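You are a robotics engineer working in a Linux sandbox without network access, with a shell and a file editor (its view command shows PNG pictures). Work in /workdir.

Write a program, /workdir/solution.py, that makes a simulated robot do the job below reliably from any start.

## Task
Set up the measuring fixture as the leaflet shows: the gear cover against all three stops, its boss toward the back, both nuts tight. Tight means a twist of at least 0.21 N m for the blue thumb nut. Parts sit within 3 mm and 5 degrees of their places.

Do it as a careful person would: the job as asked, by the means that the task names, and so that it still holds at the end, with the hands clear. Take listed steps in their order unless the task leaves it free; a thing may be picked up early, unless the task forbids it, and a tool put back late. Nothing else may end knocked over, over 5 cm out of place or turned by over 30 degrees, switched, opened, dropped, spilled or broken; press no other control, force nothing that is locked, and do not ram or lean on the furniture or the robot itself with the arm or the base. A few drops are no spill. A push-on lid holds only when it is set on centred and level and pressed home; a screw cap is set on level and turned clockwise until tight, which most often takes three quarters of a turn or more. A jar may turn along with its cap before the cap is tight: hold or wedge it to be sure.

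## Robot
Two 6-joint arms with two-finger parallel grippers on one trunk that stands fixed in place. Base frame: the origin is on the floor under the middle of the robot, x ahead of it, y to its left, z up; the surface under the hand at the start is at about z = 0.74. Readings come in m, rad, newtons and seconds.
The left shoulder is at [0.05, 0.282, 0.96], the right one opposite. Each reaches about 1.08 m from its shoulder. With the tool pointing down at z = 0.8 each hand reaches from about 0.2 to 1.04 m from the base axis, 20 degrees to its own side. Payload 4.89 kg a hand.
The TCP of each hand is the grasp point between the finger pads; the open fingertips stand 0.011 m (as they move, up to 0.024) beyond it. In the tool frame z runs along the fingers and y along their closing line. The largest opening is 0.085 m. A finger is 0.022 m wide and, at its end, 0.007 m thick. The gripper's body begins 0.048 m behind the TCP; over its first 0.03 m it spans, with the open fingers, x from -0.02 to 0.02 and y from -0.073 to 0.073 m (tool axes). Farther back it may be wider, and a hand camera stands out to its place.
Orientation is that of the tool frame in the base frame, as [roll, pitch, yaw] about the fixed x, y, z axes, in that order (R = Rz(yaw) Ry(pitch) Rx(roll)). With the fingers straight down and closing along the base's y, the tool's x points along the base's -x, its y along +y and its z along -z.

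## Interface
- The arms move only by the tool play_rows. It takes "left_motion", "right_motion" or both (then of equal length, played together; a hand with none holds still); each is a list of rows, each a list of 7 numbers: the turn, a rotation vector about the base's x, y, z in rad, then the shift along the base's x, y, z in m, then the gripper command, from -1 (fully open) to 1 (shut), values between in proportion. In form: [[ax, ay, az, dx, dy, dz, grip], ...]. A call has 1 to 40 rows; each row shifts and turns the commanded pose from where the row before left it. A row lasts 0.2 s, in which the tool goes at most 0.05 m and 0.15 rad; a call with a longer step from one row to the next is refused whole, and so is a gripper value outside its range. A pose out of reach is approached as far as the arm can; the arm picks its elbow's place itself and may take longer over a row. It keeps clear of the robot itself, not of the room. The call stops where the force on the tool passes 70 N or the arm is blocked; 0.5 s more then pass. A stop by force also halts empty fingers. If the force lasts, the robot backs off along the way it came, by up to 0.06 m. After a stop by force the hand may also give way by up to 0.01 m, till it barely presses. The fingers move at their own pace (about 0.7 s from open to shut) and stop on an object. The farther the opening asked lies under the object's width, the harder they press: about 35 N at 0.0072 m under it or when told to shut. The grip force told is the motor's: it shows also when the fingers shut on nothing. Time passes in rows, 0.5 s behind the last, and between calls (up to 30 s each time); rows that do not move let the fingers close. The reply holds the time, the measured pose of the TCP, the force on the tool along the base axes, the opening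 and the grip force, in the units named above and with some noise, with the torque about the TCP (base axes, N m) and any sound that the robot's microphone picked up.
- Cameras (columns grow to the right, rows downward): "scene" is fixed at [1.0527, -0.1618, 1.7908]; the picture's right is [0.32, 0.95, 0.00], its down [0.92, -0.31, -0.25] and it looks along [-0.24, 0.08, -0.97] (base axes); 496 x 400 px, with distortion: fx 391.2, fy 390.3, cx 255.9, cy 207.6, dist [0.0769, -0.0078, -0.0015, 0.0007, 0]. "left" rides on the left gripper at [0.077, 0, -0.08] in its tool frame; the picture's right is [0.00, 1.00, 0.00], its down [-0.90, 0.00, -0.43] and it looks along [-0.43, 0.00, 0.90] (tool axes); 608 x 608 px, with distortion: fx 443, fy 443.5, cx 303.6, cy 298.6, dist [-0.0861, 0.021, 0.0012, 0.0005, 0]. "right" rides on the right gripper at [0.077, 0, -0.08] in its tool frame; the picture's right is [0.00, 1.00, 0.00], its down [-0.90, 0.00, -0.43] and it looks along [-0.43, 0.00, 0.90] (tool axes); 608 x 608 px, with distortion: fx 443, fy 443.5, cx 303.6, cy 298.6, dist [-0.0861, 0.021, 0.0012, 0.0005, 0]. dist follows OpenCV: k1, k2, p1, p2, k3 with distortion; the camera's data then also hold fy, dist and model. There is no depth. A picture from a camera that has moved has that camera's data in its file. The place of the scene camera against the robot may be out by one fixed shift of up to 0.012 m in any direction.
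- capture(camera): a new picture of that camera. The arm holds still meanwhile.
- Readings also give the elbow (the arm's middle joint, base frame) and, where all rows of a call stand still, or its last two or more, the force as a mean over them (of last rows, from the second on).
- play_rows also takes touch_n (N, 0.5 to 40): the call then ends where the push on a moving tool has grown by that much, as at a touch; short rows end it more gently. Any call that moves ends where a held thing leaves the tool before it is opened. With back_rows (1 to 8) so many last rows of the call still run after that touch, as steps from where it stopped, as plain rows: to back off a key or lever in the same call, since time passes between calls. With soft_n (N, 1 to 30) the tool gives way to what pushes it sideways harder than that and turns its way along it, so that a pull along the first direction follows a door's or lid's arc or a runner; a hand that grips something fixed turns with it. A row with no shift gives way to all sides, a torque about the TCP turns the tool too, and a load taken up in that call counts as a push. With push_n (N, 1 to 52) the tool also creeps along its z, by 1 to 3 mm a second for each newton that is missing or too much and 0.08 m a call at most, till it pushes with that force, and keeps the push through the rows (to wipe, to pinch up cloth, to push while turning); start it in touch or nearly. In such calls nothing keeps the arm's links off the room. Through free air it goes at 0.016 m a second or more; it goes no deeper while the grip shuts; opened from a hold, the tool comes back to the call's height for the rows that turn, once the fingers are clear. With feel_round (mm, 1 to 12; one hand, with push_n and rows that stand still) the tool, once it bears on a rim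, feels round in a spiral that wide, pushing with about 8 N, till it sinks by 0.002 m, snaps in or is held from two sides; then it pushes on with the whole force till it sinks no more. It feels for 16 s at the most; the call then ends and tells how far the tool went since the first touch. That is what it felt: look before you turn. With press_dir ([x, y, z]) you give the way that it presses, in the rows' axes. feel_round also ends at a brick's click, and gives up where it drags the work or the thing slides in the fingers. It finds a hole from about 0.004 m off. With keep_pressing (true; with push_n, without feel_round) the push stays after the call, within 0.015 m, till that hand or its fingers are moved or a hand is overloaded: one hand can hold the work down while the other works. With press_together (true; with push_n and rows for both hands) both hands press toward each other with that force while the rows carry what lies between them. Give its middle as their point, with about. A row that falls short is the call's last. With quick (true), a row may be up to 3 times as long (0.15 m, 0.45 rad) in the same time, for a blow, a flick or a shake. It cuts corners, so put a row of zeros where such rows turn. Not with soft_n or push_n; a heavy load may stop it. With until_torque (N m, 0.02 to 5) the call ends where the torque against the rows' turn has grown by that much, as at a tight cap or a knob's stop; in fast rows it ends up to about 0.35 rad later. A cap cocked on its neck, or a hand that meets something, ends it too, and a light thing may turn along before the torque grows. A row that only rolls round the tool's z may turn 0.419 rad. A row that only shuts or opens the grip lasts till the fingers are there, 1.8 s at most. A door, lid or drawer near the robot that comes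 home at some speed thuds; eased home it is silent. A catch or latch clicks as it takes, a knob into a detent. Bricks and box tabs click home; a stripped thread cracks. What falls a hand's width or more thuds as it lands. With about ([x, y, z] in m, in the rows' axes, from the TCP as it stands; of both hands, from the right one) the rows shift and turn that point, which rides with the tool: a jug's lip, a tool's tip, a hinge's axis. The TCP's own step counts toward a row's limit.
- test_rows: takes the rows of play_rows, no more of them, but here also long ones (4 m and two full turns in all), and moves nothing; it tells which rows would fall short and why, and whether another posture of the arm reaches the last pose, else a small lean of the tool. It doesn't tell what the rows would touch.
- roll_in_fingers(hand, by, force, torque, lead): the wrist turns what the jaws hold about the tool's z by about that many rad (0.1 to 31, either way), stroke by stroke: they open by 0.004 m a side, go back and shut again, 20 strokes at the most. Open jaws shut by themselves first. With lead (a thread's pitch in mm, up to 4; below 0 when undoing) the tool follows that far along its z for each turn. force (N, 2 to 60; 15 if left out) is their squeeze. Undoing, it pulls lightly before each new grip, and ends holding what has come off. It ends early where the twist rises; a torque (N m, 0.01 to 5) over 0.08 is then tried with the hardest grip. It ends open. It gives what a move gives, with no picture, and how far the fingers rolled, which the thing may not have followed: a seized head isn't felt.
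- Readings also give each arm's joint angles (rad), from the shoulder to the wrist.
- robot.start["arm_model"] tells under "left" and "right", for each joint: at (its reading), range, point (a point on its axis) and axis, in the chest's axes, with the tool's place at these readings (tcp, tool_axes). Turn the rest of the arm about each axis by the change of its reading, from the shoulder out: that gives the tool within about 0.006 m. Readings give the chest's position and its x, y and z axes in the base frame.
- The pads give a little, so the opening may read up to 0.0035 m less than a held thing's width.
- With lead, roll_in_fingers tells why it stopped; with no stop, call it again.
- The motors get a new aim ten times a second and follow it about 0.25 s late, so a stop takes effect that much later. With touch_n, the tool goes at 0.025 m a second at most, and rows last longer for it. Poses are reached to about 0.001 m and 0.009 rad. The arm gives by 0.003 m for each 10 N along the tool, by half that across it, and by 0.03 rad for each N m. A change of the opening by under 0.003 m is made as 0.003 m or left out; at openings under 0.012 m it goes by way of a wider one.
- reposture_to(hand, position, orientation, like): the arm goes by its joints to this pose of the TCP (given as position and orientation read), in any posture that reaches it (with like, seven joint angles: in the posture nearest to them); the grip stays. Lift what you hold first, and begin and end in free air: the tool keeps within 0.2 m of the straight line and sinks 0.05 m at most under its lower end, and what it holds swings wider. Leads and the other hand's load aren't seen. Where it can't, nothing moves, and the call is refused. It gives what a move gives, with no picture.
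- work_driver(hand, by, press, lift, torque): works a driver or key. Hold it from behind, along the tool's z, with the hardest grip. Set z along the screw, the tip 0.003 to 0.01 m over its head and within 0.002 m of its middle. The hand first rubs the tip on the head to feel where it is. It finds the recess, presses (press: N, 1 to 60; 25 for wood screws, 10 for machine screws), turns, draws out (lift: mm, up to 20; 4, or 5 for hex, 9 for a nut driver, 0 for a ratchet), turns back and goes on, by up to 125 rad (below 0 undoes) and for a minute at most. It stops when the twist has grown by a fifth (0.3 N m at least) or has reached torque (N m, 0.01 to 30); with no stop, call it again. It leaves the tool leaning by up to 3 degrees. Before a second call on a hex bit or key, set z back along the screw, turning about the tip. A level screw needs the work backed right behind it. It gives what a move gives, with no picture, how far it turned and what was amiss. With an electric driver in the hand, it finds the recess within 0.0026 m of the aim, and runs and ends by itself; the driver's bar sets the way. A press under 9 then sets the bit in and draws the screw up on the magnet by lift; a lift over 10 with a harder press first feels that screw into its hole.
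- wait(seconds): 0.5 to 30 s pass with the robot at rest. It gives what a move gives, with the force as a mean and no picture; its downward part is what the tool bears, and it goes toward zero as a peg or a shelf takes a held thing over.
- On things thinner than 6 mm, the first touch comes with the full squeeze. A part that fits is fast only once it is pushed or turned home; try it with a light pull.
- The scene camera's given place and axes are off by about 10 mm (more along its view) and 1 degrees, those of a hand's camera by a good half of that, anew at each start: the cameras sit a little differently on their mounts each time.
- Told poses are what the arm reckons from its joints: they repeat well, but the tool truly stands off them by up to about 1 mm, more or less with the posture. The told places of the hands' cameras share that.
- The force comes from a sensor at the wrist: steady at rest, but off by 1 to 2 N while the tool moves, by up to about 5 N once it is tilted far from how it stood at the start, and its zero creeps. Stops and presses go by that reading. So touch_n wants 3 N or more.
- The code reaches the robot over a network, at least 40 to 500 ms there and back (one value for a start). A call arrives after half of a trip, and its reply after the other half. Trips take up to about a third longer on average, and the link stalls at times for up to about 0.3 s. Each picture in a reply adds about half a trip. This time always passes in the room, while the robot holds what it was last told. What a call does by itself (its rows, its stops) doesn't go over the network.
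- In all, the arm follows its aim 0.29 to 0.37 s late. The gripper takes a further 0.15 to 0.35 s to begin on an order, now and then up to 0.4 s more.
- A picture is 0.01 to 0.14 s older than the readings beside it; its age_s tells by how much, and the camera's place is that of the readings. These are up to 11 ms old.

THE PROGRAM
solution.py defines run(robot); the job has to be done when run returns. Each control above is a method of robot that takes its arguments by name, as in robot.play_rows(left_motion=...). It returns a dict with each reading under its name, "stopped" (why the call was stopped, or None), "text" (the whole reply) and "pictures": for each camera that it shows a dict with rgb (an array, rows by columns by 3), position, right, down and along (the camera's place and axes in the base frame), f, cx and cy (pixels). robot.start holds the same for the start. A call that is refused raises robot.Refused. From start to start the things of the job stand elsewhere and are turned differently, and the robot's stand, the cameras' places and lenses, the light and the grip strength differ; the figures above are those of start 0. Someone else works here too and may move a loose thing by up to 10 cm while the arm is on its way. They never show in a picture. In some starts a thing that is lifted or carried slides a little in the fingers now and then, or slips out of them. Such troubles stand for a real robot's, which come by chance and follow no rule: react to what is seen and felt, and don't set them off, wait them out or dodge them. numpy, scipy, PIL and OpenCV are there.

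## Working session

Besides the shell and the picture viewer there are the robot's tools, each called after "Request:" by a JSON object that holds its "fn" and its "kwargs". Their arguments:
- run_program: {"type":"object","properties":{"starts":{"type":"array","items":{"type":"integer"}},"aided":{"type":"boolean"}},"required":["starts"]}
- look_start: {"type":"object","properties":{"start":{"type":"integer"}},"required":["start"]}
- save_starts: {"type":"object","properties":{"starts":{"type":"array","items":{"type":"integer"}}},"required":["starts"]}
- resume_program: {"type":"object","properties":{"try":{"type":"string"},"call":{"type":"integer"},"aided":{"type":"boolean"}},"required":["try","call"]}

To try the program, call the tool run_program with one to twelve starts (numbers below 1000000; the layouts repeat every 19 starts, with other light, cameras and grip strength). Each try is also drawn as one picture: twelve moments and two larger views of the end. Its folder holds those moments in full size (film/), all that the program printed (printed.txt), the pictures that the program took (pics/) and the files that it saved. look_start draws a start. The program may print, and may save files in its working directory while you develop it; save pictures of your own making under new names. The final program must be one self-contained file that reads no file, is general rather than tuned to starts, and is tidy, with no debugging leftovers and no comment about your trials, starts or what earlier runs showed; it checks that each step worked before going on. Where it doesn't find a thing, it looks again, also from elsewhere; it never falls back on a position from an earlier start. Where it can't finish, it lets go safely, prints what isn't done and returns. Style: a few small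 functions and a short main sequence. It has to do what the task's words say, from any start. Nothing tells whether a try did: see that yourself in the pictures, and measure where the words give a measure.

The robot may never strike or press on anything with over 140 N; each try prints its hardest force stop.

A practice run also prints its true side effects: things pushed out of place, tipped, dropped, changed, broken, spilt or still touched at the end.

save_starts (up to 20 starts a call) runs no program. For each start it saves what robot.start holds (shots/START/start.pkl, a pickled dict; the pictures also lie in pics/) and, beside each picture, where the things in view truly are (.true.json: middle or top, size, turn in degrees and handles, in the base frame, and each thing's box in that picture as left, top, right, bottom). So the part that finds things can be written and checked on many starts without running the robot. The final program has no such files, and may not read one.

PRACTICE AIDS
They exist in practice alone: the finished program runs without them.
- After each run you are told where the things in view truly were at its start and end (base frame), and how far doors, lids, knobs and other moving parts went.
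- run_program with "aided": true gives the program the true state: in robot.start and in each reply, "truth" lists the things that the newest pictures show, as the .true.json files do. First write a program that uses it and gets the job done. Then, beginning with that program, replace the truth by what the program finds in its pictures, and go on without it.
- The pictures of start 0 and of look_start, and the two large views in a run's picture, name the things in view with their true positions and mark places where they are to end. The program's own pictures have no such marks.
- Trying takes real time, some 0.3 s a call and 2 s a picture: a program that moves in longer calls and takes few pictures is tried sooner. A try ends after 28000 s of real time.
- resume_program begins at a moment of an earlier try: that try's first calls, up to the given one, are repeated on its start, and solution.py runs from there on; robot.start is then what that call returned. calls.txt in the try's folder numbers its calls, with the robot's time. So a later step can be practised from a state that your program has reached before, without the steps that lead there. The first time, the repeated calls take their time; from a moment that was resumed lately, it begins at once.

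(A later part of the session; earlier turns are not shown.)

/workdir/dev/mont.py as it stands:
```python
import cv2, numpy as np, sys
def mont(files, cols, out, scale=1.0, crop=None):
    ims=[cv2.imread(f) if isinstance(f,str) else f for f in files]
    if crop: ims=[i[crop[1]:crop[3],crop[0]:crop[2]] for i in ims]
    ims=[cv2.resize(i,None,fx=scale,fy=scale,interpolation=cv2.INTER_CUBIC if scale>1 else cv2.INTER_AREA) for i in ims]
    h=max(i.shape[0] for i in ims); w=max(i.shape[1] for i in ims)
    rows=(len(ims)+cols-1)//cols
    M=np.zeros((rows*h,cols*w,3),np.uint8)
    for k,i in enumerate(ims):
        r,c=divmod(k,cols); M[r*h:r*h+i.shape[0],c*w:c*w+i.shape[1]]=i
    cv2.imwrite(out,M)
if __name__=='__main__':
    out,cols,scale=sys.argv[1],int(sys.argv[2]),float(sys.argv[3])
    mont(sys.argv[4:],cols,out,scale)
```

View /workdir/dev/a.png

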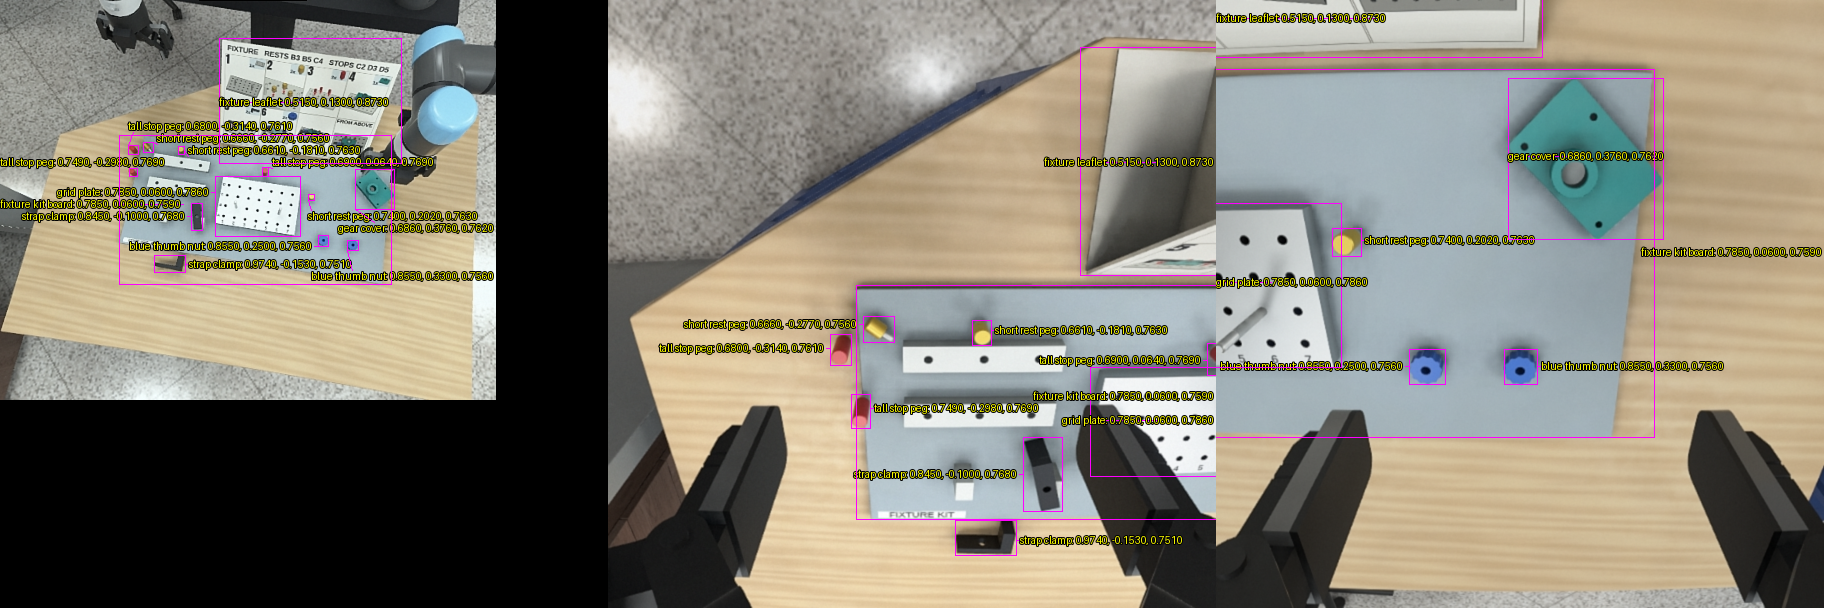

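```bash
cd /workdir; cat > dev/base.py <<'E'
import numpy as np, pickle, cv2
from scipy.spatial.transform import Rotation as Rot
np.set_printoptions(precision=4, suppress=True, linewidth=200)
DOWN = np.diag([-1.0, 1.0, -1.0])
def rz(a): return Rot.from_rotvec([0,0,a]).as_matrix()
def ry(a): return Rot.from_rotvec([0,a,0]).as_matrix()
def rx(a): return Rot.from_rotvec([a,0,0]).as_matrix()
class Bot:
    def __init__(s, robot):
        s.r=robot; s.last=dict(robot.start); s.grip={'left':-1.0,'right':-1.0}; s.log=[]
    def pose(s,h):
        return np.array(s.last[h+'_position']), Rot.from_euler('xyz',s.last[h+'_orientation']).as_matrix()
    def take(s,rep):
        s.last.update(rep); return rep
    def rows(s,h,p,R,step=0.05,turn=0.15,via=None):
        p0,R0=s.pose(h)
        w=Rot.from_matrix(R@R0.T).as_rotvec(); d=np.asarray(p)-p0
        n=max(1,int(np.ceil(max(np.linalg.norm(d)/(step*0.98),np.linalg.norm(w)/(turn*0.98)))))
        return [list(w/n)+list(d/n)+[s.grip[h]]]*n
    def move(s,h,p,R=None,step=0.05,turn=0.15,**kw):
        if R is None: R=s.pose(h)[1]
        rows=s.rows(h,p,R,step,turn)
        for i in range(0,len(rows),40):
            rep=s.take(s.r.play_rows(**{h+'_motion':rows[i:i+40]},**kw))
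            if rep['stopped']: print('stopped',rep['stopped']); break
        q,Q=s.pose(h)
        print(h,'move',np.array(p),'err',(q-p)*1000,Rot.from_matrix(Q@R.T).as_rotvec(),'t',rep['clock'],'F',rep[h+'_force'],list(rep.get('pictures',{})))
        return rep
    def setgrip(s,h,w):
        s.grip[h]=float(np.clip(1-2*w/0.085,-1,1))
        rep=s.take(s.r.play_rows(**{h+'_motion':[[0,0,0,0,0,0,s.grip[h]]]}))
        print('grip',w,rep[h+'_grip_width'],rep[h+'_gripper_force'],rep['clock'])
        return rep
    def snap(s,c,tag=''):
        rep=s.take(s.r.capture(camera=c)); s.log.append((tag,c,rep)); return rep
    def save(s):
        pickle.dump(s.log,open('log.pkl','wb'))
E
cat dev/base.py > solution.py; cat >> solution.py <<'E'
def run(robot):
    b=Bot(robot)
    print({k:v for k,v in robot.start['pictures']['right'].items() if k!='rgb'})
    h='right'
    b.move('left',[0.65,0.45,1.08],DOWN)
    b.move(h,[0.80,-0.2,1.06],DOWN)
    b.move(h,[0.80,0.01,1.0],DOWN); rep=b.snap(h,'plate1'); print(rep['text'])
    b.move(h,[0.80,0.01,0.88],DOWN); b.snap(h,'plate2')
    b.move(h,[0.80,0.01,0.88],rz(1.0)@DOWN); b.snap(h,'plate3')
    b.move(h,[0.80,0.01,0.88],rz(2.0)@DOWN); b.snap(h,'plate4')
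    b.move(h,[0.80,0.01,0.95],rz(2.9)@DOWN); b.snap(h,'plate5')
    b.move(h,[0.72,0.01,0.98],ry(0.4)@rz(2.9)@DOWN); b.snap(h,'leaf1')
    b.move(h,[0.68,0.10,0.90],ry(0.4)@rz(2.9)@DOWN); b.snap(h,'leaf2')
    b.move(h,[0.68,0.20,0.86],ry(0.4)@rz(2.9)@DOWN); b.snap(h,'leaf3')
    b.move(h,[0.68,0.0,0.86],ry(0.4)@rz(2.9)@DOWN); b.snap(h,'leaf4')
    b.move(h,[0.80,-0.1,0.95],rz(1.5)@DOWN)
    b.move(h,[0.907,-0.206,0.82],DOWN); b.snap(h,'clamp')
    b.move(h,[0.907,-0.206,0.82],rz(1.5)@DOWN); b.snap(h,'clamp')
    b.move(h,[0.88,-0.206,0.80],ry(-0.5)@DOWN); b.snap(h,'clamp')
    b.move(h,[0.80,-0.3,0.9],DOWN)
    b.move(h,[0.62,-0.33,0.80],ry(-0.6)@DOWN); b.snap(h,'pegs')
    b.move(h,[0.62,-0.33,1.0],DOWN)
    h='left'
    b.move(h,[0.80,0.3,1.05],DOWN)
    b.move(h,[0.74,0.3,0.83],DOWN); b.snap(h,'cover')
    b.move(h,[0.74,0.3,0.83],rz(-1.5)@DOWN); b.snap(h,'cover')
    b.move(h,[0.855,0.28,0.80],DOWN); b.snap(h,'nut')
    b.move(h,[0.83,0.28,0.79],ry(-0.6)@DOWN); b.snap(h,'nut')
    b.snap('scene')
    b.save()
E
```

```text
(no output)
```

Request:
{"fn": "run_program", "kwargs": {"starts": [0], "aided": true}}

```text
start 0: the program ran to its end; ended at 57 s after 41 calls; force stops 0; side effects: none; picture: runs/003_start0/film.png
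truly, at the start (base frame, m): short rest peg middle [0.761, -0.361, 0.755], turned 142.0 degrees; short rest peg middle [0.608, -0.198, 0.755], turned 67.0 degrees; short rest peg middle [0.65, -0.281, 0.763], turned -46.0 degrees; tall stop peg middle [0.739, -0.285, 0.769], turned -171.0 degrees; tall stop peg middle [0.698, -0.331, 0.769], turned -122.0 degrees; tall stop peg middle [0.655, -0.048, 0.769], turned -164.0 degrees; gear cover middle [0.71, 0.295, 0.762], turned -40.0 degrees; strap clamp middle [0.945, -0.362, 0.752], turned 100.0 degrees; strap clamp middle [0.907, -0.206, 0.756], turned -100.0 degrees; blue thumb nut middle [0.832, 0.206, 0.756], turned -167.0 degrees; blue thumb nut middle [0.855, 0.28, 0.756], turned 90.0 degrees; fixture leaflet middle [0.515, 0.08, 0.873], turned 90.0 degrees; grid plate middle [0.785, 0.01, 0.786], turned 90.0 degrees; fixture kit board middle [0.785, 0.01, 0.759], turned 90.0 degrees
truly, at the end (base frame, m): short rest peg middle [0.761, -0.361, 0.755], turned 142.0 degrees; short rest peg middle [0.608, -0.198, 0.755], turned 67.0 degrees; short rest peg middle [0.65, -0.281, 0.763], turned -46.0 degrees; tall stop peg middle [0.739, -0.285, 0.769], turned -171.0 degrees; tall stop peg middle [0.698, -0.331, 0.769], turned -122.0 degrees; tall stop peg middle [0.655, -0.048, 0.769], turned -164.0 degrees; gear cover middle [0.71, 0.295, 0.762], turned -40.0 degrees; strap clamp middle [0.945, -0.362, 0.752], turned 100.0 degrees; strap clamp middle [0.907, -0.206, 0.756], turned -100.0 degrees; blue thumb nut middle [0.832, 0.206, 0.756], turned -167.0 degrees; blue thumb nut middle [0.855, 0.28, 0.756], turned 90.0 degrees; grid plate middle [0.785, 0.01, 0.786], turned 90.0 degrees; fixture kit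 board middle [0.785, 0.01, 0.759], turned 90.0 degrees; fixture leaflet middle [0.515, 0.08, 0.873], turned 90.0 degrees
-0.0861,  0.021 ,  0.0012,  0.0005,  0.    ]), 'model': 'radial', 'age_s': 0.032}
left move [0.65 0.45 1.08] err [ 0.3 -0.7 -0.2] [-0.0004  0.     -0.0004] t 2.6 F [0.0, 0.1, -0.2] []
right move [ 0.8  -0.2   1.06] err [ 0.4 -1.1  0.7] [-0.0006  0.     -0.0006] t 5.4 F [-0.1, -0.1, -0.3] []
right move [0.8  0.01 1.  ] err [-0.9  0.1 -0.4] [-0.0016  0.     -0.0006] t 7.2 F [0.0, -0.3, -0.1] []
taken
right move [0.8  0.01 0.88] err [0.6 1.  0.3] [-0.0006  0.     -0.0006] t 9.5 F [-0.1, -0.2, 0.0] []
right move [0.8  0.01 0.88] err [-0.3  0.4 -0.2] [-0.0003 -0.0005  0.0016] t 11.8 F [0.0, 0.1, -0.5] []
right move [0.8  0.01 0.88] err [-0.4 -0.5 -0.5] [-0.0007  0.0014  0.0016] t 14.1 F [0.0, -0.1, -0.3] []
right move [0.8  0.01 0.95] err [0.1 0.5 0.3] [ 0.0013 -0.0014  0.0026] t 16.5 F [-0.1, -0.5, -0.7] []
right move [0.72 0.01 0.98] err [0.8 0.2 0.3] [-0.0079 -0.0018  0.0023] t 18.1 F [0.0, -0.3, -1.1] []
right move [0.68 0.1  0.9 ] err [-0.9 -0.6  0.3] [ 0.0022  0.0038 -0.0021] t 19.7 F [0.2, -0.7, -1.1] []
right move [0.68 0.2  0.86] err [ -1.7 -68.4  26.1] [ 0.0059 -0.0003 -0.006 ] t 21.0 F [0.4, -0.3, -0.7] []
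right move [0.68 0.   0.86] err [0.4 1.  0. ] [ 0.0006 -0.002   0.0039] t 23.6 F [-0.1, -0.3, -1.3] []
right move [ 0.8  -0.1   0.95] err [-0.2 -0.8 -0.2] [ 0.0027 -0.0038  0.0026] t 27.5 F [-0.5, 0.2, -0.3] []
right move [ 0.907 -0.206  0.82 ] err [-0.4 -0.4  0. ] [ 0.0046  0.007  -0.0056] t 30.4 F [-0.2, 0.0, 0.3] []
right move [ 0.907 -0.206  0.82 ] err [-0.4 -0.1  0.1] [ 0.0047 -0.0039  0.0006] t 33.6 F [0.1, -0.5, -0.3] []
right move [ 0.88  -0.206  0.8  ] err [1.1 0.2 0.6] [ 0.0058 -0.002  -0.0044] t 36.7 F [0.2, 0.0, 0.4] []
right move [ 0.8 -0.3  0.9] err [-1.2  0.2 -0.3] [-0.0036 -0.      0.0056] t 38.5 F [0.3, 0.3, -0.7] []
right move [ 0.62 -0.33  0.8 ] err [ 1.2 -0.5 -0.1] [-0.0013  0.001   0.0027] t 41.2 F [0.2, -0.1, 0.8] []
right move [ 0.62 -0.33  1.  ] err [-0.7 -0.3  0.6] [ 0.0016 -0.002  -0.0076] t 43.1 F [-0.3, 0.0, -0.8] []
left move [0.8  0.3  1.05] err [-1.4  1.7  0.8] [-0.0004  0.     -0.0004] t 45.7 F [0.0, 0.0, 0.0] []
left move [0.74 0.3  0.83] err [ 0.7 -0.6 -0.2] [-0.0004  0.     -0.0004] t 48.3 F [0.4, 0.0, 0.3] []
left move [0.74 0.3  0.83] err [-0.2 -0.1 -0.2] [-0.002  -0.0007 -0.0026] t 51.5 F [-0.1, -0.3, -0.1] []
left move [0.855 0.28  0.8  ] err [0.2 0.4 0.1] [0.0006 0.002  0.0086] t 54.5 F [0.2, -0.1, 0.4] []
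left move [0.83 0.28 0.79] err [-0.3  0.  -0.1] [ 0.0013 -0.     -0.0057] t 56.6 F [1.8, -1.0, -0.4] []
```

```bash
cd /workdir; ls runs/003_start0 runs/003_start0/pics; head -8 runs/003_start0/calls.txt; head -c 600 runs/003_start0/printed.txt; P=runs/003_start0/pics; F=($(ls $P/*right.png)); python3 dev/mont.py dev/a.png 3 1 ${F[@]:1:9}
```

```text
runs/003_start0:
calls.txt
film
film.png
log.pkl
pics
printed.txt
solution.py

runs/003_start0/pics:
000_left.json
000_left.png
000_right.json
000_right.png
000_scene.json
000_scene.png
005_right.json
005_right.png
007_right.json
007_right.png
010_right.json
010_right.png
012_right.json
012_right.png
014_right.json
014_right.png
017_right.json
017_right.png
019_right.json
019_right.png
021_right.json
021_right.png
024_right.json
024_right.png
028_right.json
028_right.png
030_right.json
030_right.png
033_right.json
033_right.png
036_right.json
036_right.png
042_left.json
042_left.png
044_left.json
044_left.png
047_left.json
047_left.png
049_left.json
049_left.png
050_scene.json
050_scene.png
1 2.6 s play_rows
2 5.4 s play_rows
3 7.2 s play_rows
4 7.3 s capture
5 9.5 s play_rows
6 9.6 s capture
7 11.8 s play_rows
8 11.9 s capture
{'position': array([ 0.5619, -0.4009,  1.1317]), 'right': array([ 0.0003,  1.    , -0.0001]), 'down': array([ 0.9032, -0.0002,  0.4292]), 'along': array([ 0.4292, -0.0003, -0.9032]), 'f': 443.0, 'cx': 303.6, 'cy': 298.6, 'fy': 443.5, 'dist': array([-0.0861,  0.021 ,  0.0012,  0.0005,  0.    ]), 'model': 'radial', 'age_s': 0.032}
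left move [0.65 0.45 1.08] err [ 0.3 -0.7 -0.2] [-0.0004  0.     -0.0004] t 2.6 F [0.0, 0.1, -0.2] []
right move [ 0.8  -0.2   1.06] err [ 0.4 -1.1  0.7] [-0.0006  0.     -0.0006] t 5.4 F [-0.1, -0.1, -0.3] []
right move [0.8  0.01 1.  ] err [-0.9  0.1 -0.4] [-0.0016  
```

View /workdir/dev/a.png

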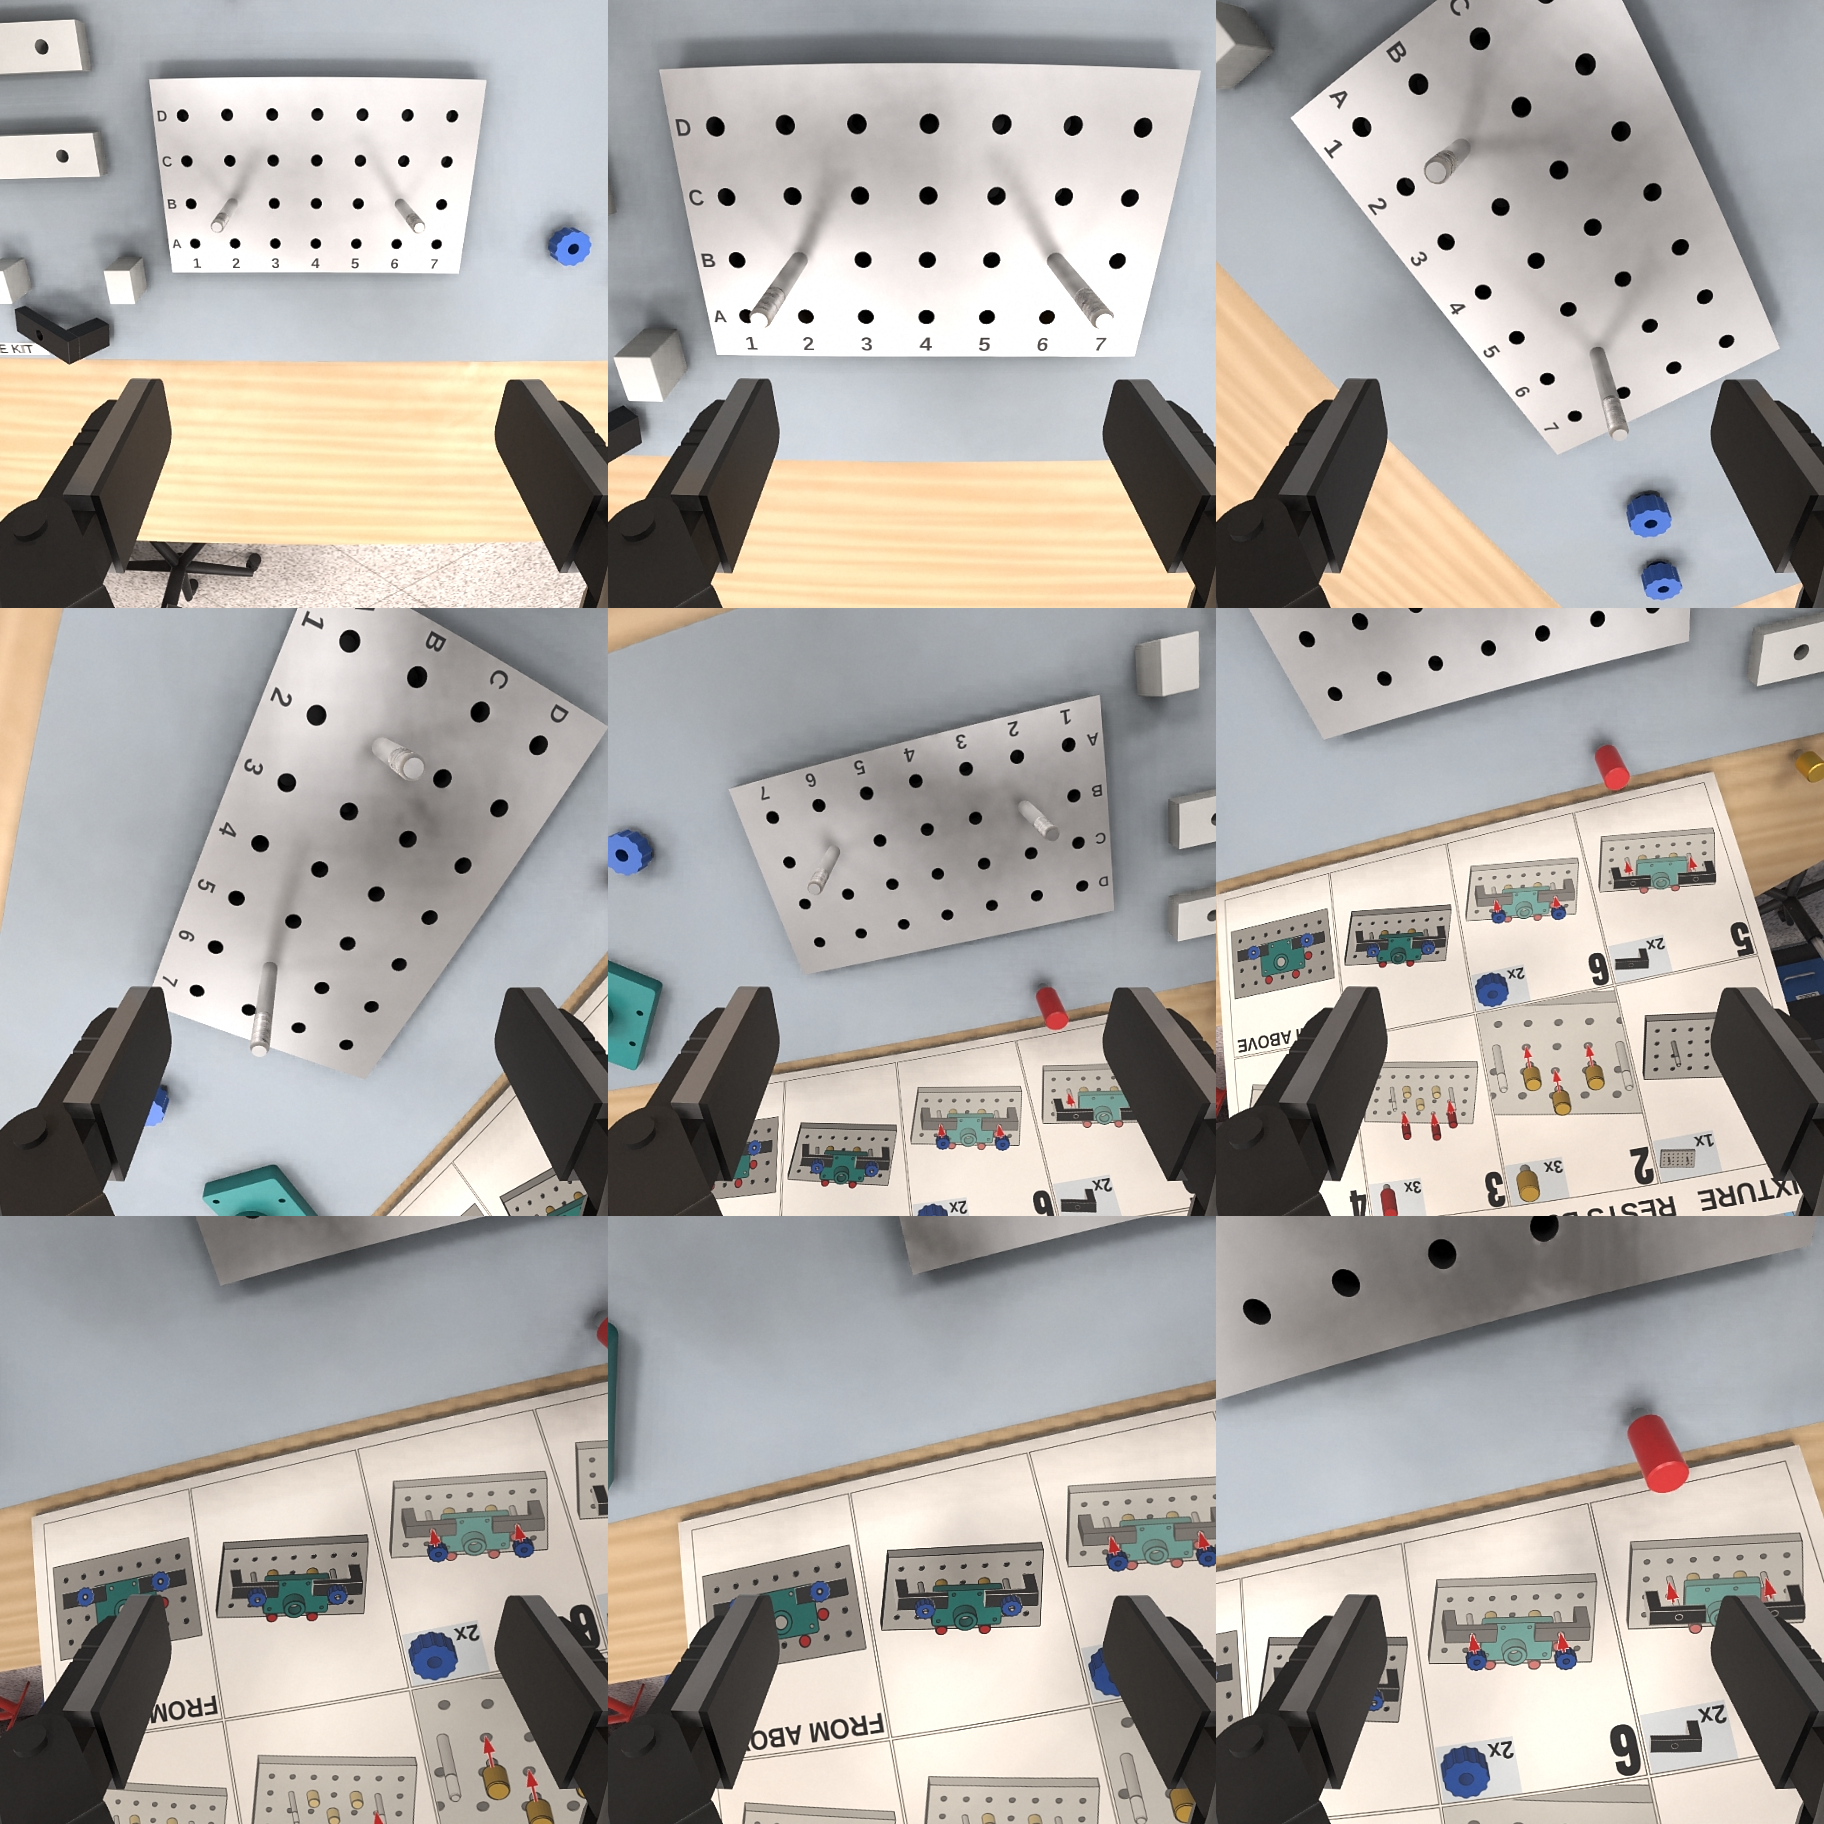

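```bash
cd /workdir; P=runs/003_start0/pics; python3 dev/mont.py dev/a.png 4 0.8 $P/0{28,30,33,36}_right.png $P/0{42,44,47,49}_left.png
python3 -c "
import cv2,sys
sys.path.insert(0,'dev')
from mont import mont
a=cv2.imread('$P/017_right.png')[250:410,0:260][::-1,::-1]
b=cv2.imread('$P/021_right.png')[300:460,220:480][::-1,::-1]
mont([a,b],2,'dev/b.png',3)"
```

```text
(no output)
```

View /workdir/dev/a.png

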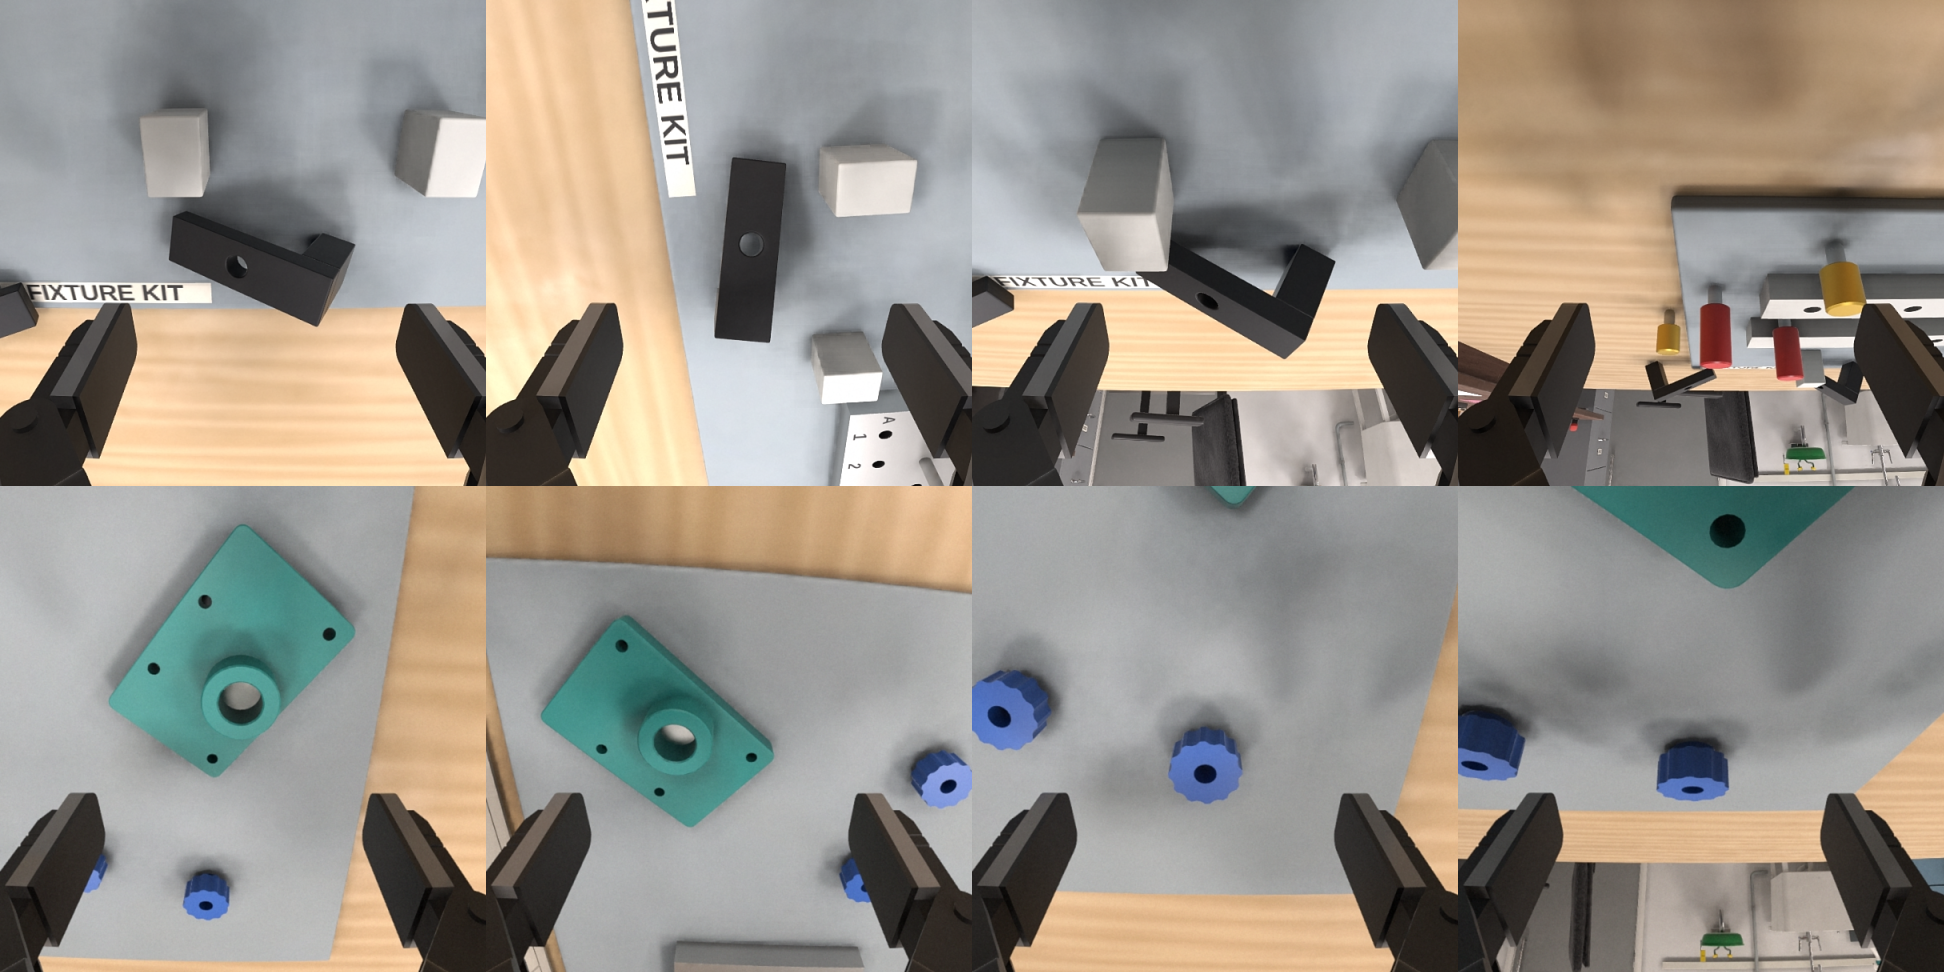

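View /workdir/dev/b.png

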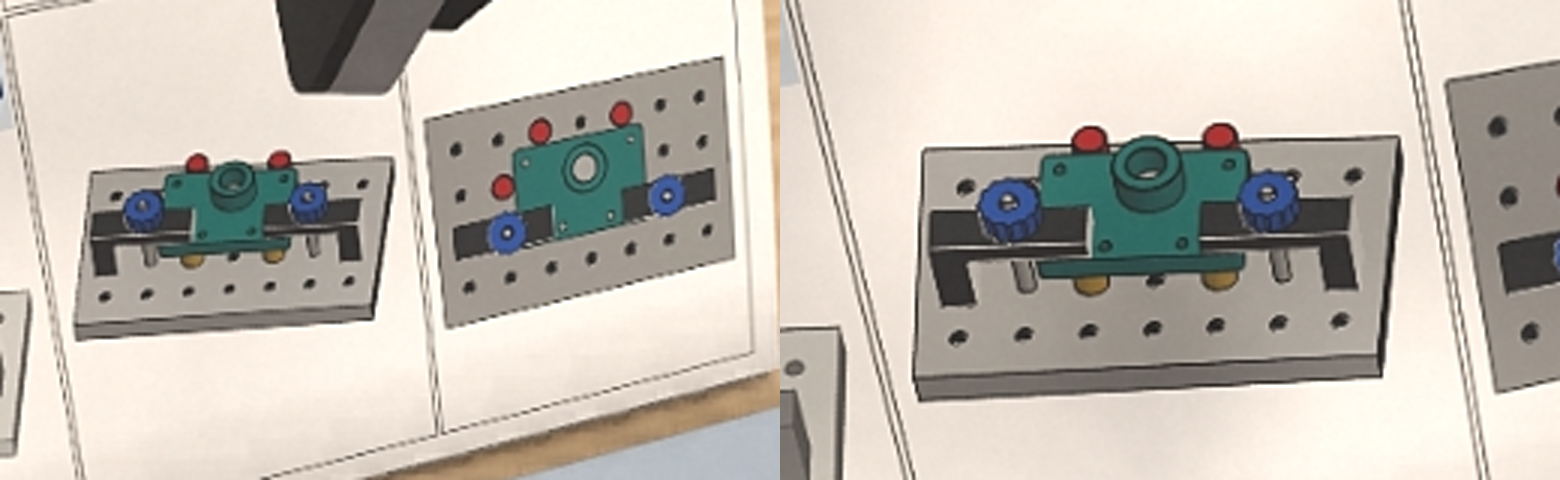

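```bash
cd /workdir; cat > dev/cal0.py <<'E'
import pickle, numpy as np, cv2
from scipy.spatial.transform import Rotation as Rot
from scipy.optimize import least_squares
np.set_printoptions(precision=4, suppress=True, linewidth=200)
log=pickle.load(open('runs/003_start0/log.pkl','rb'))
print(log[0][2].keys()); print(log[0][2]['truth'] if 'truth' in log[0][2] else '')
for tag,c,rep in log[:-1]:
    P=rep['pictures'][c]; p=np.array(rep[c+'_position']); R=Rot.from_euler('xyz',rep[c+'_orientation']).as_matrix()
    C=np.array([P['right'],P['down'],P['along']]).T
    print(tag,R.T@(P['position']-p)*1000,(R.T@C)[:,2],(R.T@C)[:,0],P['age_s'],rep[c+'_joint angles'])
E
python3 dev/cal0.py | cut -c1-400
```

```text
dict_keys(['stopped', 'text', 'taken', 'truth', 'pictures'])
[{'name': 'short rest peg', 'centre': [0.761, -0.361, 0.755], 'size': [0.016, 0.016, 0.03], 'yaw': 142.0, 'tilt': 0, 'foot_top_z': [0.74, 0.77]}, {'name': 'short rest peg', 'centre': [0.608, -0.198, 0.755], 'size': [0.016, 0.016, 0.03], 'yaw': 67.0, 'tilt': 0, 'foot_top_z': [0.74, 0.77]}, {'name': 'short rest peg', 'centre': [0.65, -0.281, 0.763], 'size': [0.016, 0.016, 0.03], 'yaw': -46.0, 'tilt'Traceback (most recent call last):
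  File "/workdir/dev/cal0.py", line 8, in <module>
    P=rep['pictures'][c]; p=np.array(rep[c+'_position']); R=Rot.from_euler('xyz',rep[c+'_orientation']).as_matrix()
                                     ~~~^^^^^^^^^^^^^^^
KeyError: 'right_position'
```

```bash
cd /workdir; cat > dev/cal0.py <<'E'
import pickle, numpy as np, cv2
from scipy.spatial.transform import Rotation as Rot
np.set_printoptions(precision=4, suppress=True, linewidth=200)
for s in range(0,19,2):
  rep=pickle.load(open(f'shots/{s}/start.pkl','rb'))
  for c in ['left','right']:
    P=rep['pictures'][c]; p=np.array(rep[c+'_position']); R=Rot.from_euler('xyz',rep[c+'_orientation']).as_matrix()
    C=np.array([P['right'],P['down'],P['along']]).T
    print(s,c,R.T@(P['position']-p)*1000,(R.T@C)[:,2],(R.T@C)[:,0],P['f'],P['cx'],P['cy'],P['dist'][:2],P['rgb'].shape)
  P=rep['pictures']['scene']; print('    ',P['position'],P['f'],P['rgb'].shape,P['model'])
E
python3 dev/cal0.py | cut -c1-400
```

```text
0 left [ 78.1004   0.9354 -80.4004] [-0.4293  0.0002  0.9031] [ 0.      1.     -0.0002] 443.0 303.6 298.6 [-0.0861  0.021 ] (608, 608, 3)
0 right [ 76.2006   0.9077 -79.6006] [-0.4292  0.0005  0.9032] [ 0.0003  1.     -0.0005] 443.0 303.6 298.6 [-0.0861  0.021 ] (608, 608, 3)
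     [ 1.0527 -0.1618  1.7908] 391.2 (400, 496, 3) radial
2 left [ 76.8615  -1.2267 -80.2485] [-0.4309 -0.0002  0.9024] [-0.0015  1.     -0.0004] 443.0 303.6 298.6 [-0.0861  0.021 ] (608, 608, 3)
2 right [ 78.3001  -0.2153 -79.6999] [-0.4305  0.0007  0.9026] [-0.0017  1.     -0.0016] 443.0 303.6 298.6 [-0.0861  0.021 ] (608, 608, 3)
     [ 1.1304 -0.1355  1.7703] 445.1 (400, 496, 3) radial
4 left [ 77.0006  -0.9217 -80.3004] [-0.4306 -0.0006  0.9025] [-0.0002  1.      0.0005] 443.0 303.6 298.6 [-0.0861  0.021 ] (608, 608, 3)
4 right [ 77.7997   0.2565 -79.9999] [-0.4306 -0.0006  0.9025] [-0.0012  1.      0.    ] 443.0 303.6 298.6 [-0.0861  0.021 ] (608, 608, 3)
     [ 1.1753 -0.0848  1.7424] 381.6 (400, 496, 3) radial
6 left [ 75.8      0.1785 -80.2999] [-0.4321 -0.0004  0.9018] [-0.0004  1.      0.0002] 443.0 303.6 298.6 [-0.0861  0.021 ] (608, 608, 3)
6 right [ 76.6986  -0.7951 -79.8014] [-0.431   0.0005  0.9024] [-0.0003  1.     -0.0009] 443.0 303.6 298.6 [-0.0861  0.021 ] (608, 608, 3)
     [ 1.2623 -0.5895  1.4943] 444.4 (400, 496, 3) radial
8 left [ 77.6017  -1.009  -79.9996] [-0.4293  0.0003  0.9032] [ 0.0004  1.     -0.0001] 443.0 303.6 298.6 [-0.0861  0.021 ] (608, 608, 3)
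8 right [ 77.1988   0.6957 -79.9012] [-0.429  -0.0009  0.9033] [-0.0005  1.      0.0008] 443.0 303.6 298.6 [-0.0861  0.021 ] (608, 608, 3)
     [ 1.0102 -0.1138  1.7595] 399.9 (400, 496, 3) radial
10 left [ 75.8996  -0.5974 -80.3004] [-0.4309 -0.0004  0.9024] [-0.0008  1.     -0.    ] 443.0 303.6 298.6 [-0.0861  0.021 ] (608, 608, 3)
10 right [ 77.0985  -1.07   -79.6994] [-0.4305  0.0007  0.9026] [-0.0011  1.     -0.0013] 443.0 303.6 298.6 [-0.0861  0.021 ] (608, 608, 3)
     [1.1924 0.0003 2.0725] 530.3 (400, 496, 3) radial
12 left [ 76.5995  -1.1638 -79.9995] [-0.4308 -0.0008  0.9024] [0.0006 1.     0.0011] 443.0 303.6 298.6 [-0.0861  0.021 ] (608, 608, 3)
12 right [ 77.6597  -0.1212 -79.7449] [-0.4317 -0.0011  0.902 ] [-0.0002  1.      0.0011] 443.0 303.6 298.6 [-0.0861  0.021 ] (608, 608, 3)
     [1.1308 0.1052 1.8241] 373.3 (400, 496, 3) radial
14 left [ 77.7996   0.6135 -80.1003] [-0.4295 -0.0011  0.9031] [0.001  1.     0.0017] 443.0 303.6 298.6 [-0.0861  0.021 ] (608, 608, 3)
14 right [ 76.3368   0.4365 -79.4565] [-0.4298 -0.0019  0.903 ] [-0.0002  1.0001  0.002 ] 443.0 303.6 298.6 [-0.0861  0.021 ] (608, 608, 3)
     [ 1.0214 -0.0297  1.766 ] 437.8 (400, 496, 3) radial
16 left [ 78.1998   0.3991 -80.3002] [-0.4307  0.0008  0.9025] [ 0.0014  1.     -0.0002] 443.0 303.6 298.6 [-0.0861  0.021 ] (608, 608, 3)
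16 right [ 76.4982   1.0944 -80.0018] [-0.4316 -0.0002  0.9021] [0.0009 1.     0.0006] 443.0 303.6 298.6 [-0.0861  0.021 ] (608, 608, 3)
     [1.0536 0.0888 1.7876] 455.2 (400, 496, 3) radial
18 left [ 77.235    1.4257 -80.3538] [-0.4289 -0.0019  0.9034] [-0.0011  1.      0.0015] 443.0 303.6 298.6 [-0.0861  0.021 ] (608, 608, 3)
18 right [ 75.9586   0.4732 -80.1321] [-0.4306 -0.0006  0.9025] [-0.0018  1.     -0.0002] 443.0 303.6 298.6 [-0.0861  0.021 ] (608, 608, 3)
     [1.1096 0.0985 1.7469] 387.9 (400, 496, 3) radial
```

```bash
cd /workdir; python3 - <<'E'
s=open('dev/base.py').read()
s=s.replace("s.log.append((tag,c,rep)); return rep","s.log.append((tag,c,dict(s.last))); return rep")
open('dev/base.py','w').write(s)
E
cat dev/base.py > solution.py; cat >> solution.py <<'E'
def run(robot):
    b=Bot(robot)
    h='right'
    b.move('left',[0.65,0.45,1.08],DOWN)
    b.move(h,[0.80,-0.2,1.06],DOWN)
    b.move(h,[0.80,0.01,0.95],DOWN)
    def show(rep): print(rep['clock'],rep[h+'_position'],rep[h+'_orientation'],rep[h+'_force'],rep[h+'_joint angles'])
    for k in range(3): show(b.take(robot.play_rows(right_motion=[[0,0,0,0,0,0,-1]])))
    print('x+0.5mm')
    for k in range(5): show(b.take(robot.play_rows(right_motion=[[0,0,0,0.0005,0,0,-1]])))
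    print('x-0.5mm')
    for k in range(5): show(b.take(robot.play_rows(right_motion=[[0,0,0,-0.0005,0,0,-1]])))
    print('y+-5mm')
    for k in range(4): show(b.take(robot.play_rows(right_motion=[[0,0,0,0,0.005*(-1)**k,0,-1]])))
    show(b.take(robot.wait(seconds=1)))
    print('rot')
    for k in range(4): show(b.take(robot.play_rows(right_motion=[[0,0.004,0,0,0,0,-1]])))
    print(b.last['text'])
    c=np.array([0.785,0.01,0.764])
    for yaw,tx,ty,d in [(0,0,0,.25),(0,0,0,.17),(0,0,.45,.22),(0,0,-.2,.22),(0.8,0,0,.2),(1.57,0,0,.2),(1.57,.4,0,.2),(1.57,-.4,0,.2),(2.4,0,0,.2),(0,0,0,.3),(-0.8,0,0,.2),(-1.57,0,0,.2),(-2.4,0,0,.2)]:
        R=rx(tx)@ry(ty)@rz(yaw)@DOWN
        p=c-R@(np.array([.077,0,-.08])+d*np.array([-.3,0,.95]))
        b.move(h,p,R); b.snap(h,'plate')
    b.move(h,[0.8,-0.1,1.0],rz(-1.2)@DOWN)
    b.move(h,[0.78,-0.15,1.0],DOWN)
    h='left'
    # left looks at right gripper
    R=rx(-1.15)@rz(-1.57)@DOWN
    b.move(h,[0.78,0.3,1.05],rz(-1.57)@DOWN)
    b.move(h,[0.78,0.06,0.99],R); b.snap(h,'side')
    b.move('right',[0.78,-0.15,1.0],rz(1.57)@DOWN); b.snap(h,'front')
    for w in [0.06,0.04,0.025,0.016,0.0]:
        b.setgrip('right',w); b.snap(h,'front'); b.snap('right','fingers')
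    b.move('right',[0.78,-0.15,1.0],DOWN); b.snap(h,'side')
    b.move('right',[0.78,-0.15,0.88],DOWN); b.snap(h,'side')
    b.snap('scene')
    print(robot.test_rows(right_motion=[[0,0,0,0.12,0.15,-0.06,-1]]))
    b.save()
E
```

```text
(no output)
```

Request:
{"fn": "run_program", "kwargs": {"starts": [0]}}

```text
start 0: the program ran to its end; ended at 84 s after 79 calls; force stops 0; side effects: none; picture: runs/004_start0/film.png
truly, at the start (base frame, m): short rest peg middle [0.761, -0.361, 0.755], turned 142.0 degrees; short rest peg middle [0.608, -0.198, 0.755], turned 67.0 degrees; short rest peg middle [0.65, -0.281, 0.763], turned -46.0 degrees; tall stop peg middle [0.739, -0.285, 0.769], turned -171.0 degrees; tall stop peg middle [0.698, -0.331, 0.769], turned -122.0 degrees; tall stop peg middle [0.655, -0.048, 0.769], turned -164.0 degrees; gear cover middle [0.71, 0.295, 0.762], turned -40.0 degrees; strap clamp middle [0.945, -0.362, 0.752], turned 100.0 degrees; strap clamp middle [0.907, -0.206, 0.756], turned -100.0 degrees; blue thumb nut middle [0.832, 0.206, 0.756], turned -167.0 degrees; blue thumb nut middle [0.855, 0.28, 0.756], turned 90.0 degrees; fixture leaflet middle [0.515, 0.08, 0.873], turned 90.0 degrees; grid plate middle [0.785, 0.01, 0.786], turned 90.0 degrees; fixture kit board middle [0.785, 0.01, 0.759], turned 90.0 degrees
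truly, at the end (base frame, m): short rest peg middle [0.761, -0.361, 0.755], turned 142.0 degrees; short rest peg middle [0.608, -0.198, 0.755], turned 67.0 degrees; short rest peg middle [0.65, -0.281, 0.763], turned -46.0 degrees; tall stop peg middle [0.739, -0.285, 0.769], turned -171.0 degrees; tall stop peg middle [0.698, -0.331, 0.769], turned -122.0 degrees; tall stop peg middle [0.655, -0.048, 0.769], turned -164.0 degrees; gear cover middle [0.71, 0.295, 0.762], turned -40.0 degrees; strap clamp middle [0.945, -0.362, 0.752], turned 100.0 degrees; strap clamp middle [0.907, -0.206, 0.756], turned -100.0 degrees; blue thumb nut middle [0.832, 0.206, 0.756], turned -167.0 degrees; blue thumb nut middle [0.855, 0.28, 0.756], turned 90.0 degrees; fixture kit board middle [0.785, 0.01, 0.759], turned 90.0 degrees; grid plate middle [0.785, 0.01, 0.786], turned 90.0 degrees; fixture leaflet middle [0.515, 0.08, 0.873], turned 90.0 degrees
-0.0013] t 34.9 F [-0.1, 0.4, -0.1] []
right move [0.7968 0.0222 0.874 ] err [-0.044   0.2049  0.    ] [0.0018 0.0019 0.0046] t 37.1 F [-0.2, -0.2, 0.1] []
right move [0.785 0.027 0.874] err [-0.4135 -0.4     0.9   ] [ 0.      0.0016 -0.0014] t 39.2 F [0.1, -0.3, 0.4] []
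right move [ 0.785  -0.0172  0.8719] err [ 0.3865  0.878  -0.2368] [-0.004  -0.0018 -0.0031] t 40.7 F [0.7, -1.3, 0.4] []
right move [0.785  0.0685 0.8587] err [-1.6135 -8.594   0.5034] [ 0.075  -0.0076  0.0076] t 42.9 F [-0.5, 0.4, -0.8] []
right move [0.7725 0.0215 0.874 ] err [-0.0643 -0.6829 -0.4   ] [-0.0068  0.0008 -0.0034] t 45.2 F [0.4, 0.2, -0.1] []
right move [0.772 0.01  0.969] err [ 0.4  1.1 -0.2] [ 0.0016 -0.002  -0.0006] t 49.5 F [-0.3, 0.0, -0.3] []
right move [ 0.7968 -0.0022  0.874 ] err [ 0.356  -0.4049  0.    ] [-0.0039  0.0012  0.0024] t 51.8 F [0.1, -0.1, 0.1] []
right move [ 0.785 -0.007  0.874] err [0.1865 0.3    0.4   ] [ 0.002   0.0006 -0.0046] t 53.9 F [0.3, 0.0, -0.3] []
right move [ 0.7725 -0.0015  0.874 ] err [-0.3643  0.3829 -0.6   ] [0.0004 0.0004 0.0004] t 56.0 F [0.1, -0.2, 0.0] []
right move [ 0.8 -0.1  1. ] err [-0.1 -0.5  0.4] [ 0.0024 -0.0061  0.0024] t 58.7 F [0.0, 0.1, -0.4] []
right move [ 0.78 -0.15  1.  ] err [0.9 0.1 1.1] [-0.0036 -0.003   0.0016] t 61.2 F [0.2, 0.4, -0.3] []
left move [0.78 0.3  1.05] err [-0.7  0.  -0.1] [ 0.     -0.0036 -0.0006] t 64.3 F [0.2, -0.1, 0.2] []
left move [0.78 0.06 0.99] err [0.1 1.1 0.3] [-0.      0.0032 -0.0039] t 67.6 F [-0.7, 0.8, -0.6] []
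right move [ 0.78 -0.15  1.  ] err [-0.1  0.4 -0.5] [-0.003  -0.0016  0.0026] t 70.7 F [-0.2, -0.2, 0.0] []
grip 0.06 0.0604 0.0 72.2
grip 0.04 0.0403 0.1 73.9
grip 0.025 0.0251 0.0 75.6
grip 0.016 0.0165 0.1 77.3
grip 0.0 0.0 26.0 79.2
right move [ 0.78 -0.15  1.  ] err [-0.4  0.4  0.6] [ 0.0006 -0.002  -0.0066] t 82.4 F [0.0, -0.4, -0.2] []
right move [ 0.78 -0.15  0.88] err [ 0.   0.4 -0.5] [ 0.0004 -0.002   0.0036] t 83.9 F [0.0, -0.2, 0.0] []
{'stopped': None, 'text': 'right hand would fall short: row 1 (row 1: joint 3 at its end (1 is at the shoulder); short by 0.021 m and 0.0 rad; no clear posture reaches the last pose from here; it does with the tool turned by [0.367, -0.367, 0.0] rad about the base axes)', 'right hand would fall short': 'row 1 (row 1: joint 3 at its end (1 is at the shoulder); short by 0.021 m and 0.0 rad; no clear posture reaches the last pose from here; it does with the tool turned by [0.367, -0.367, 0.0] rad about the base axes)', 'pictures': {}}
```

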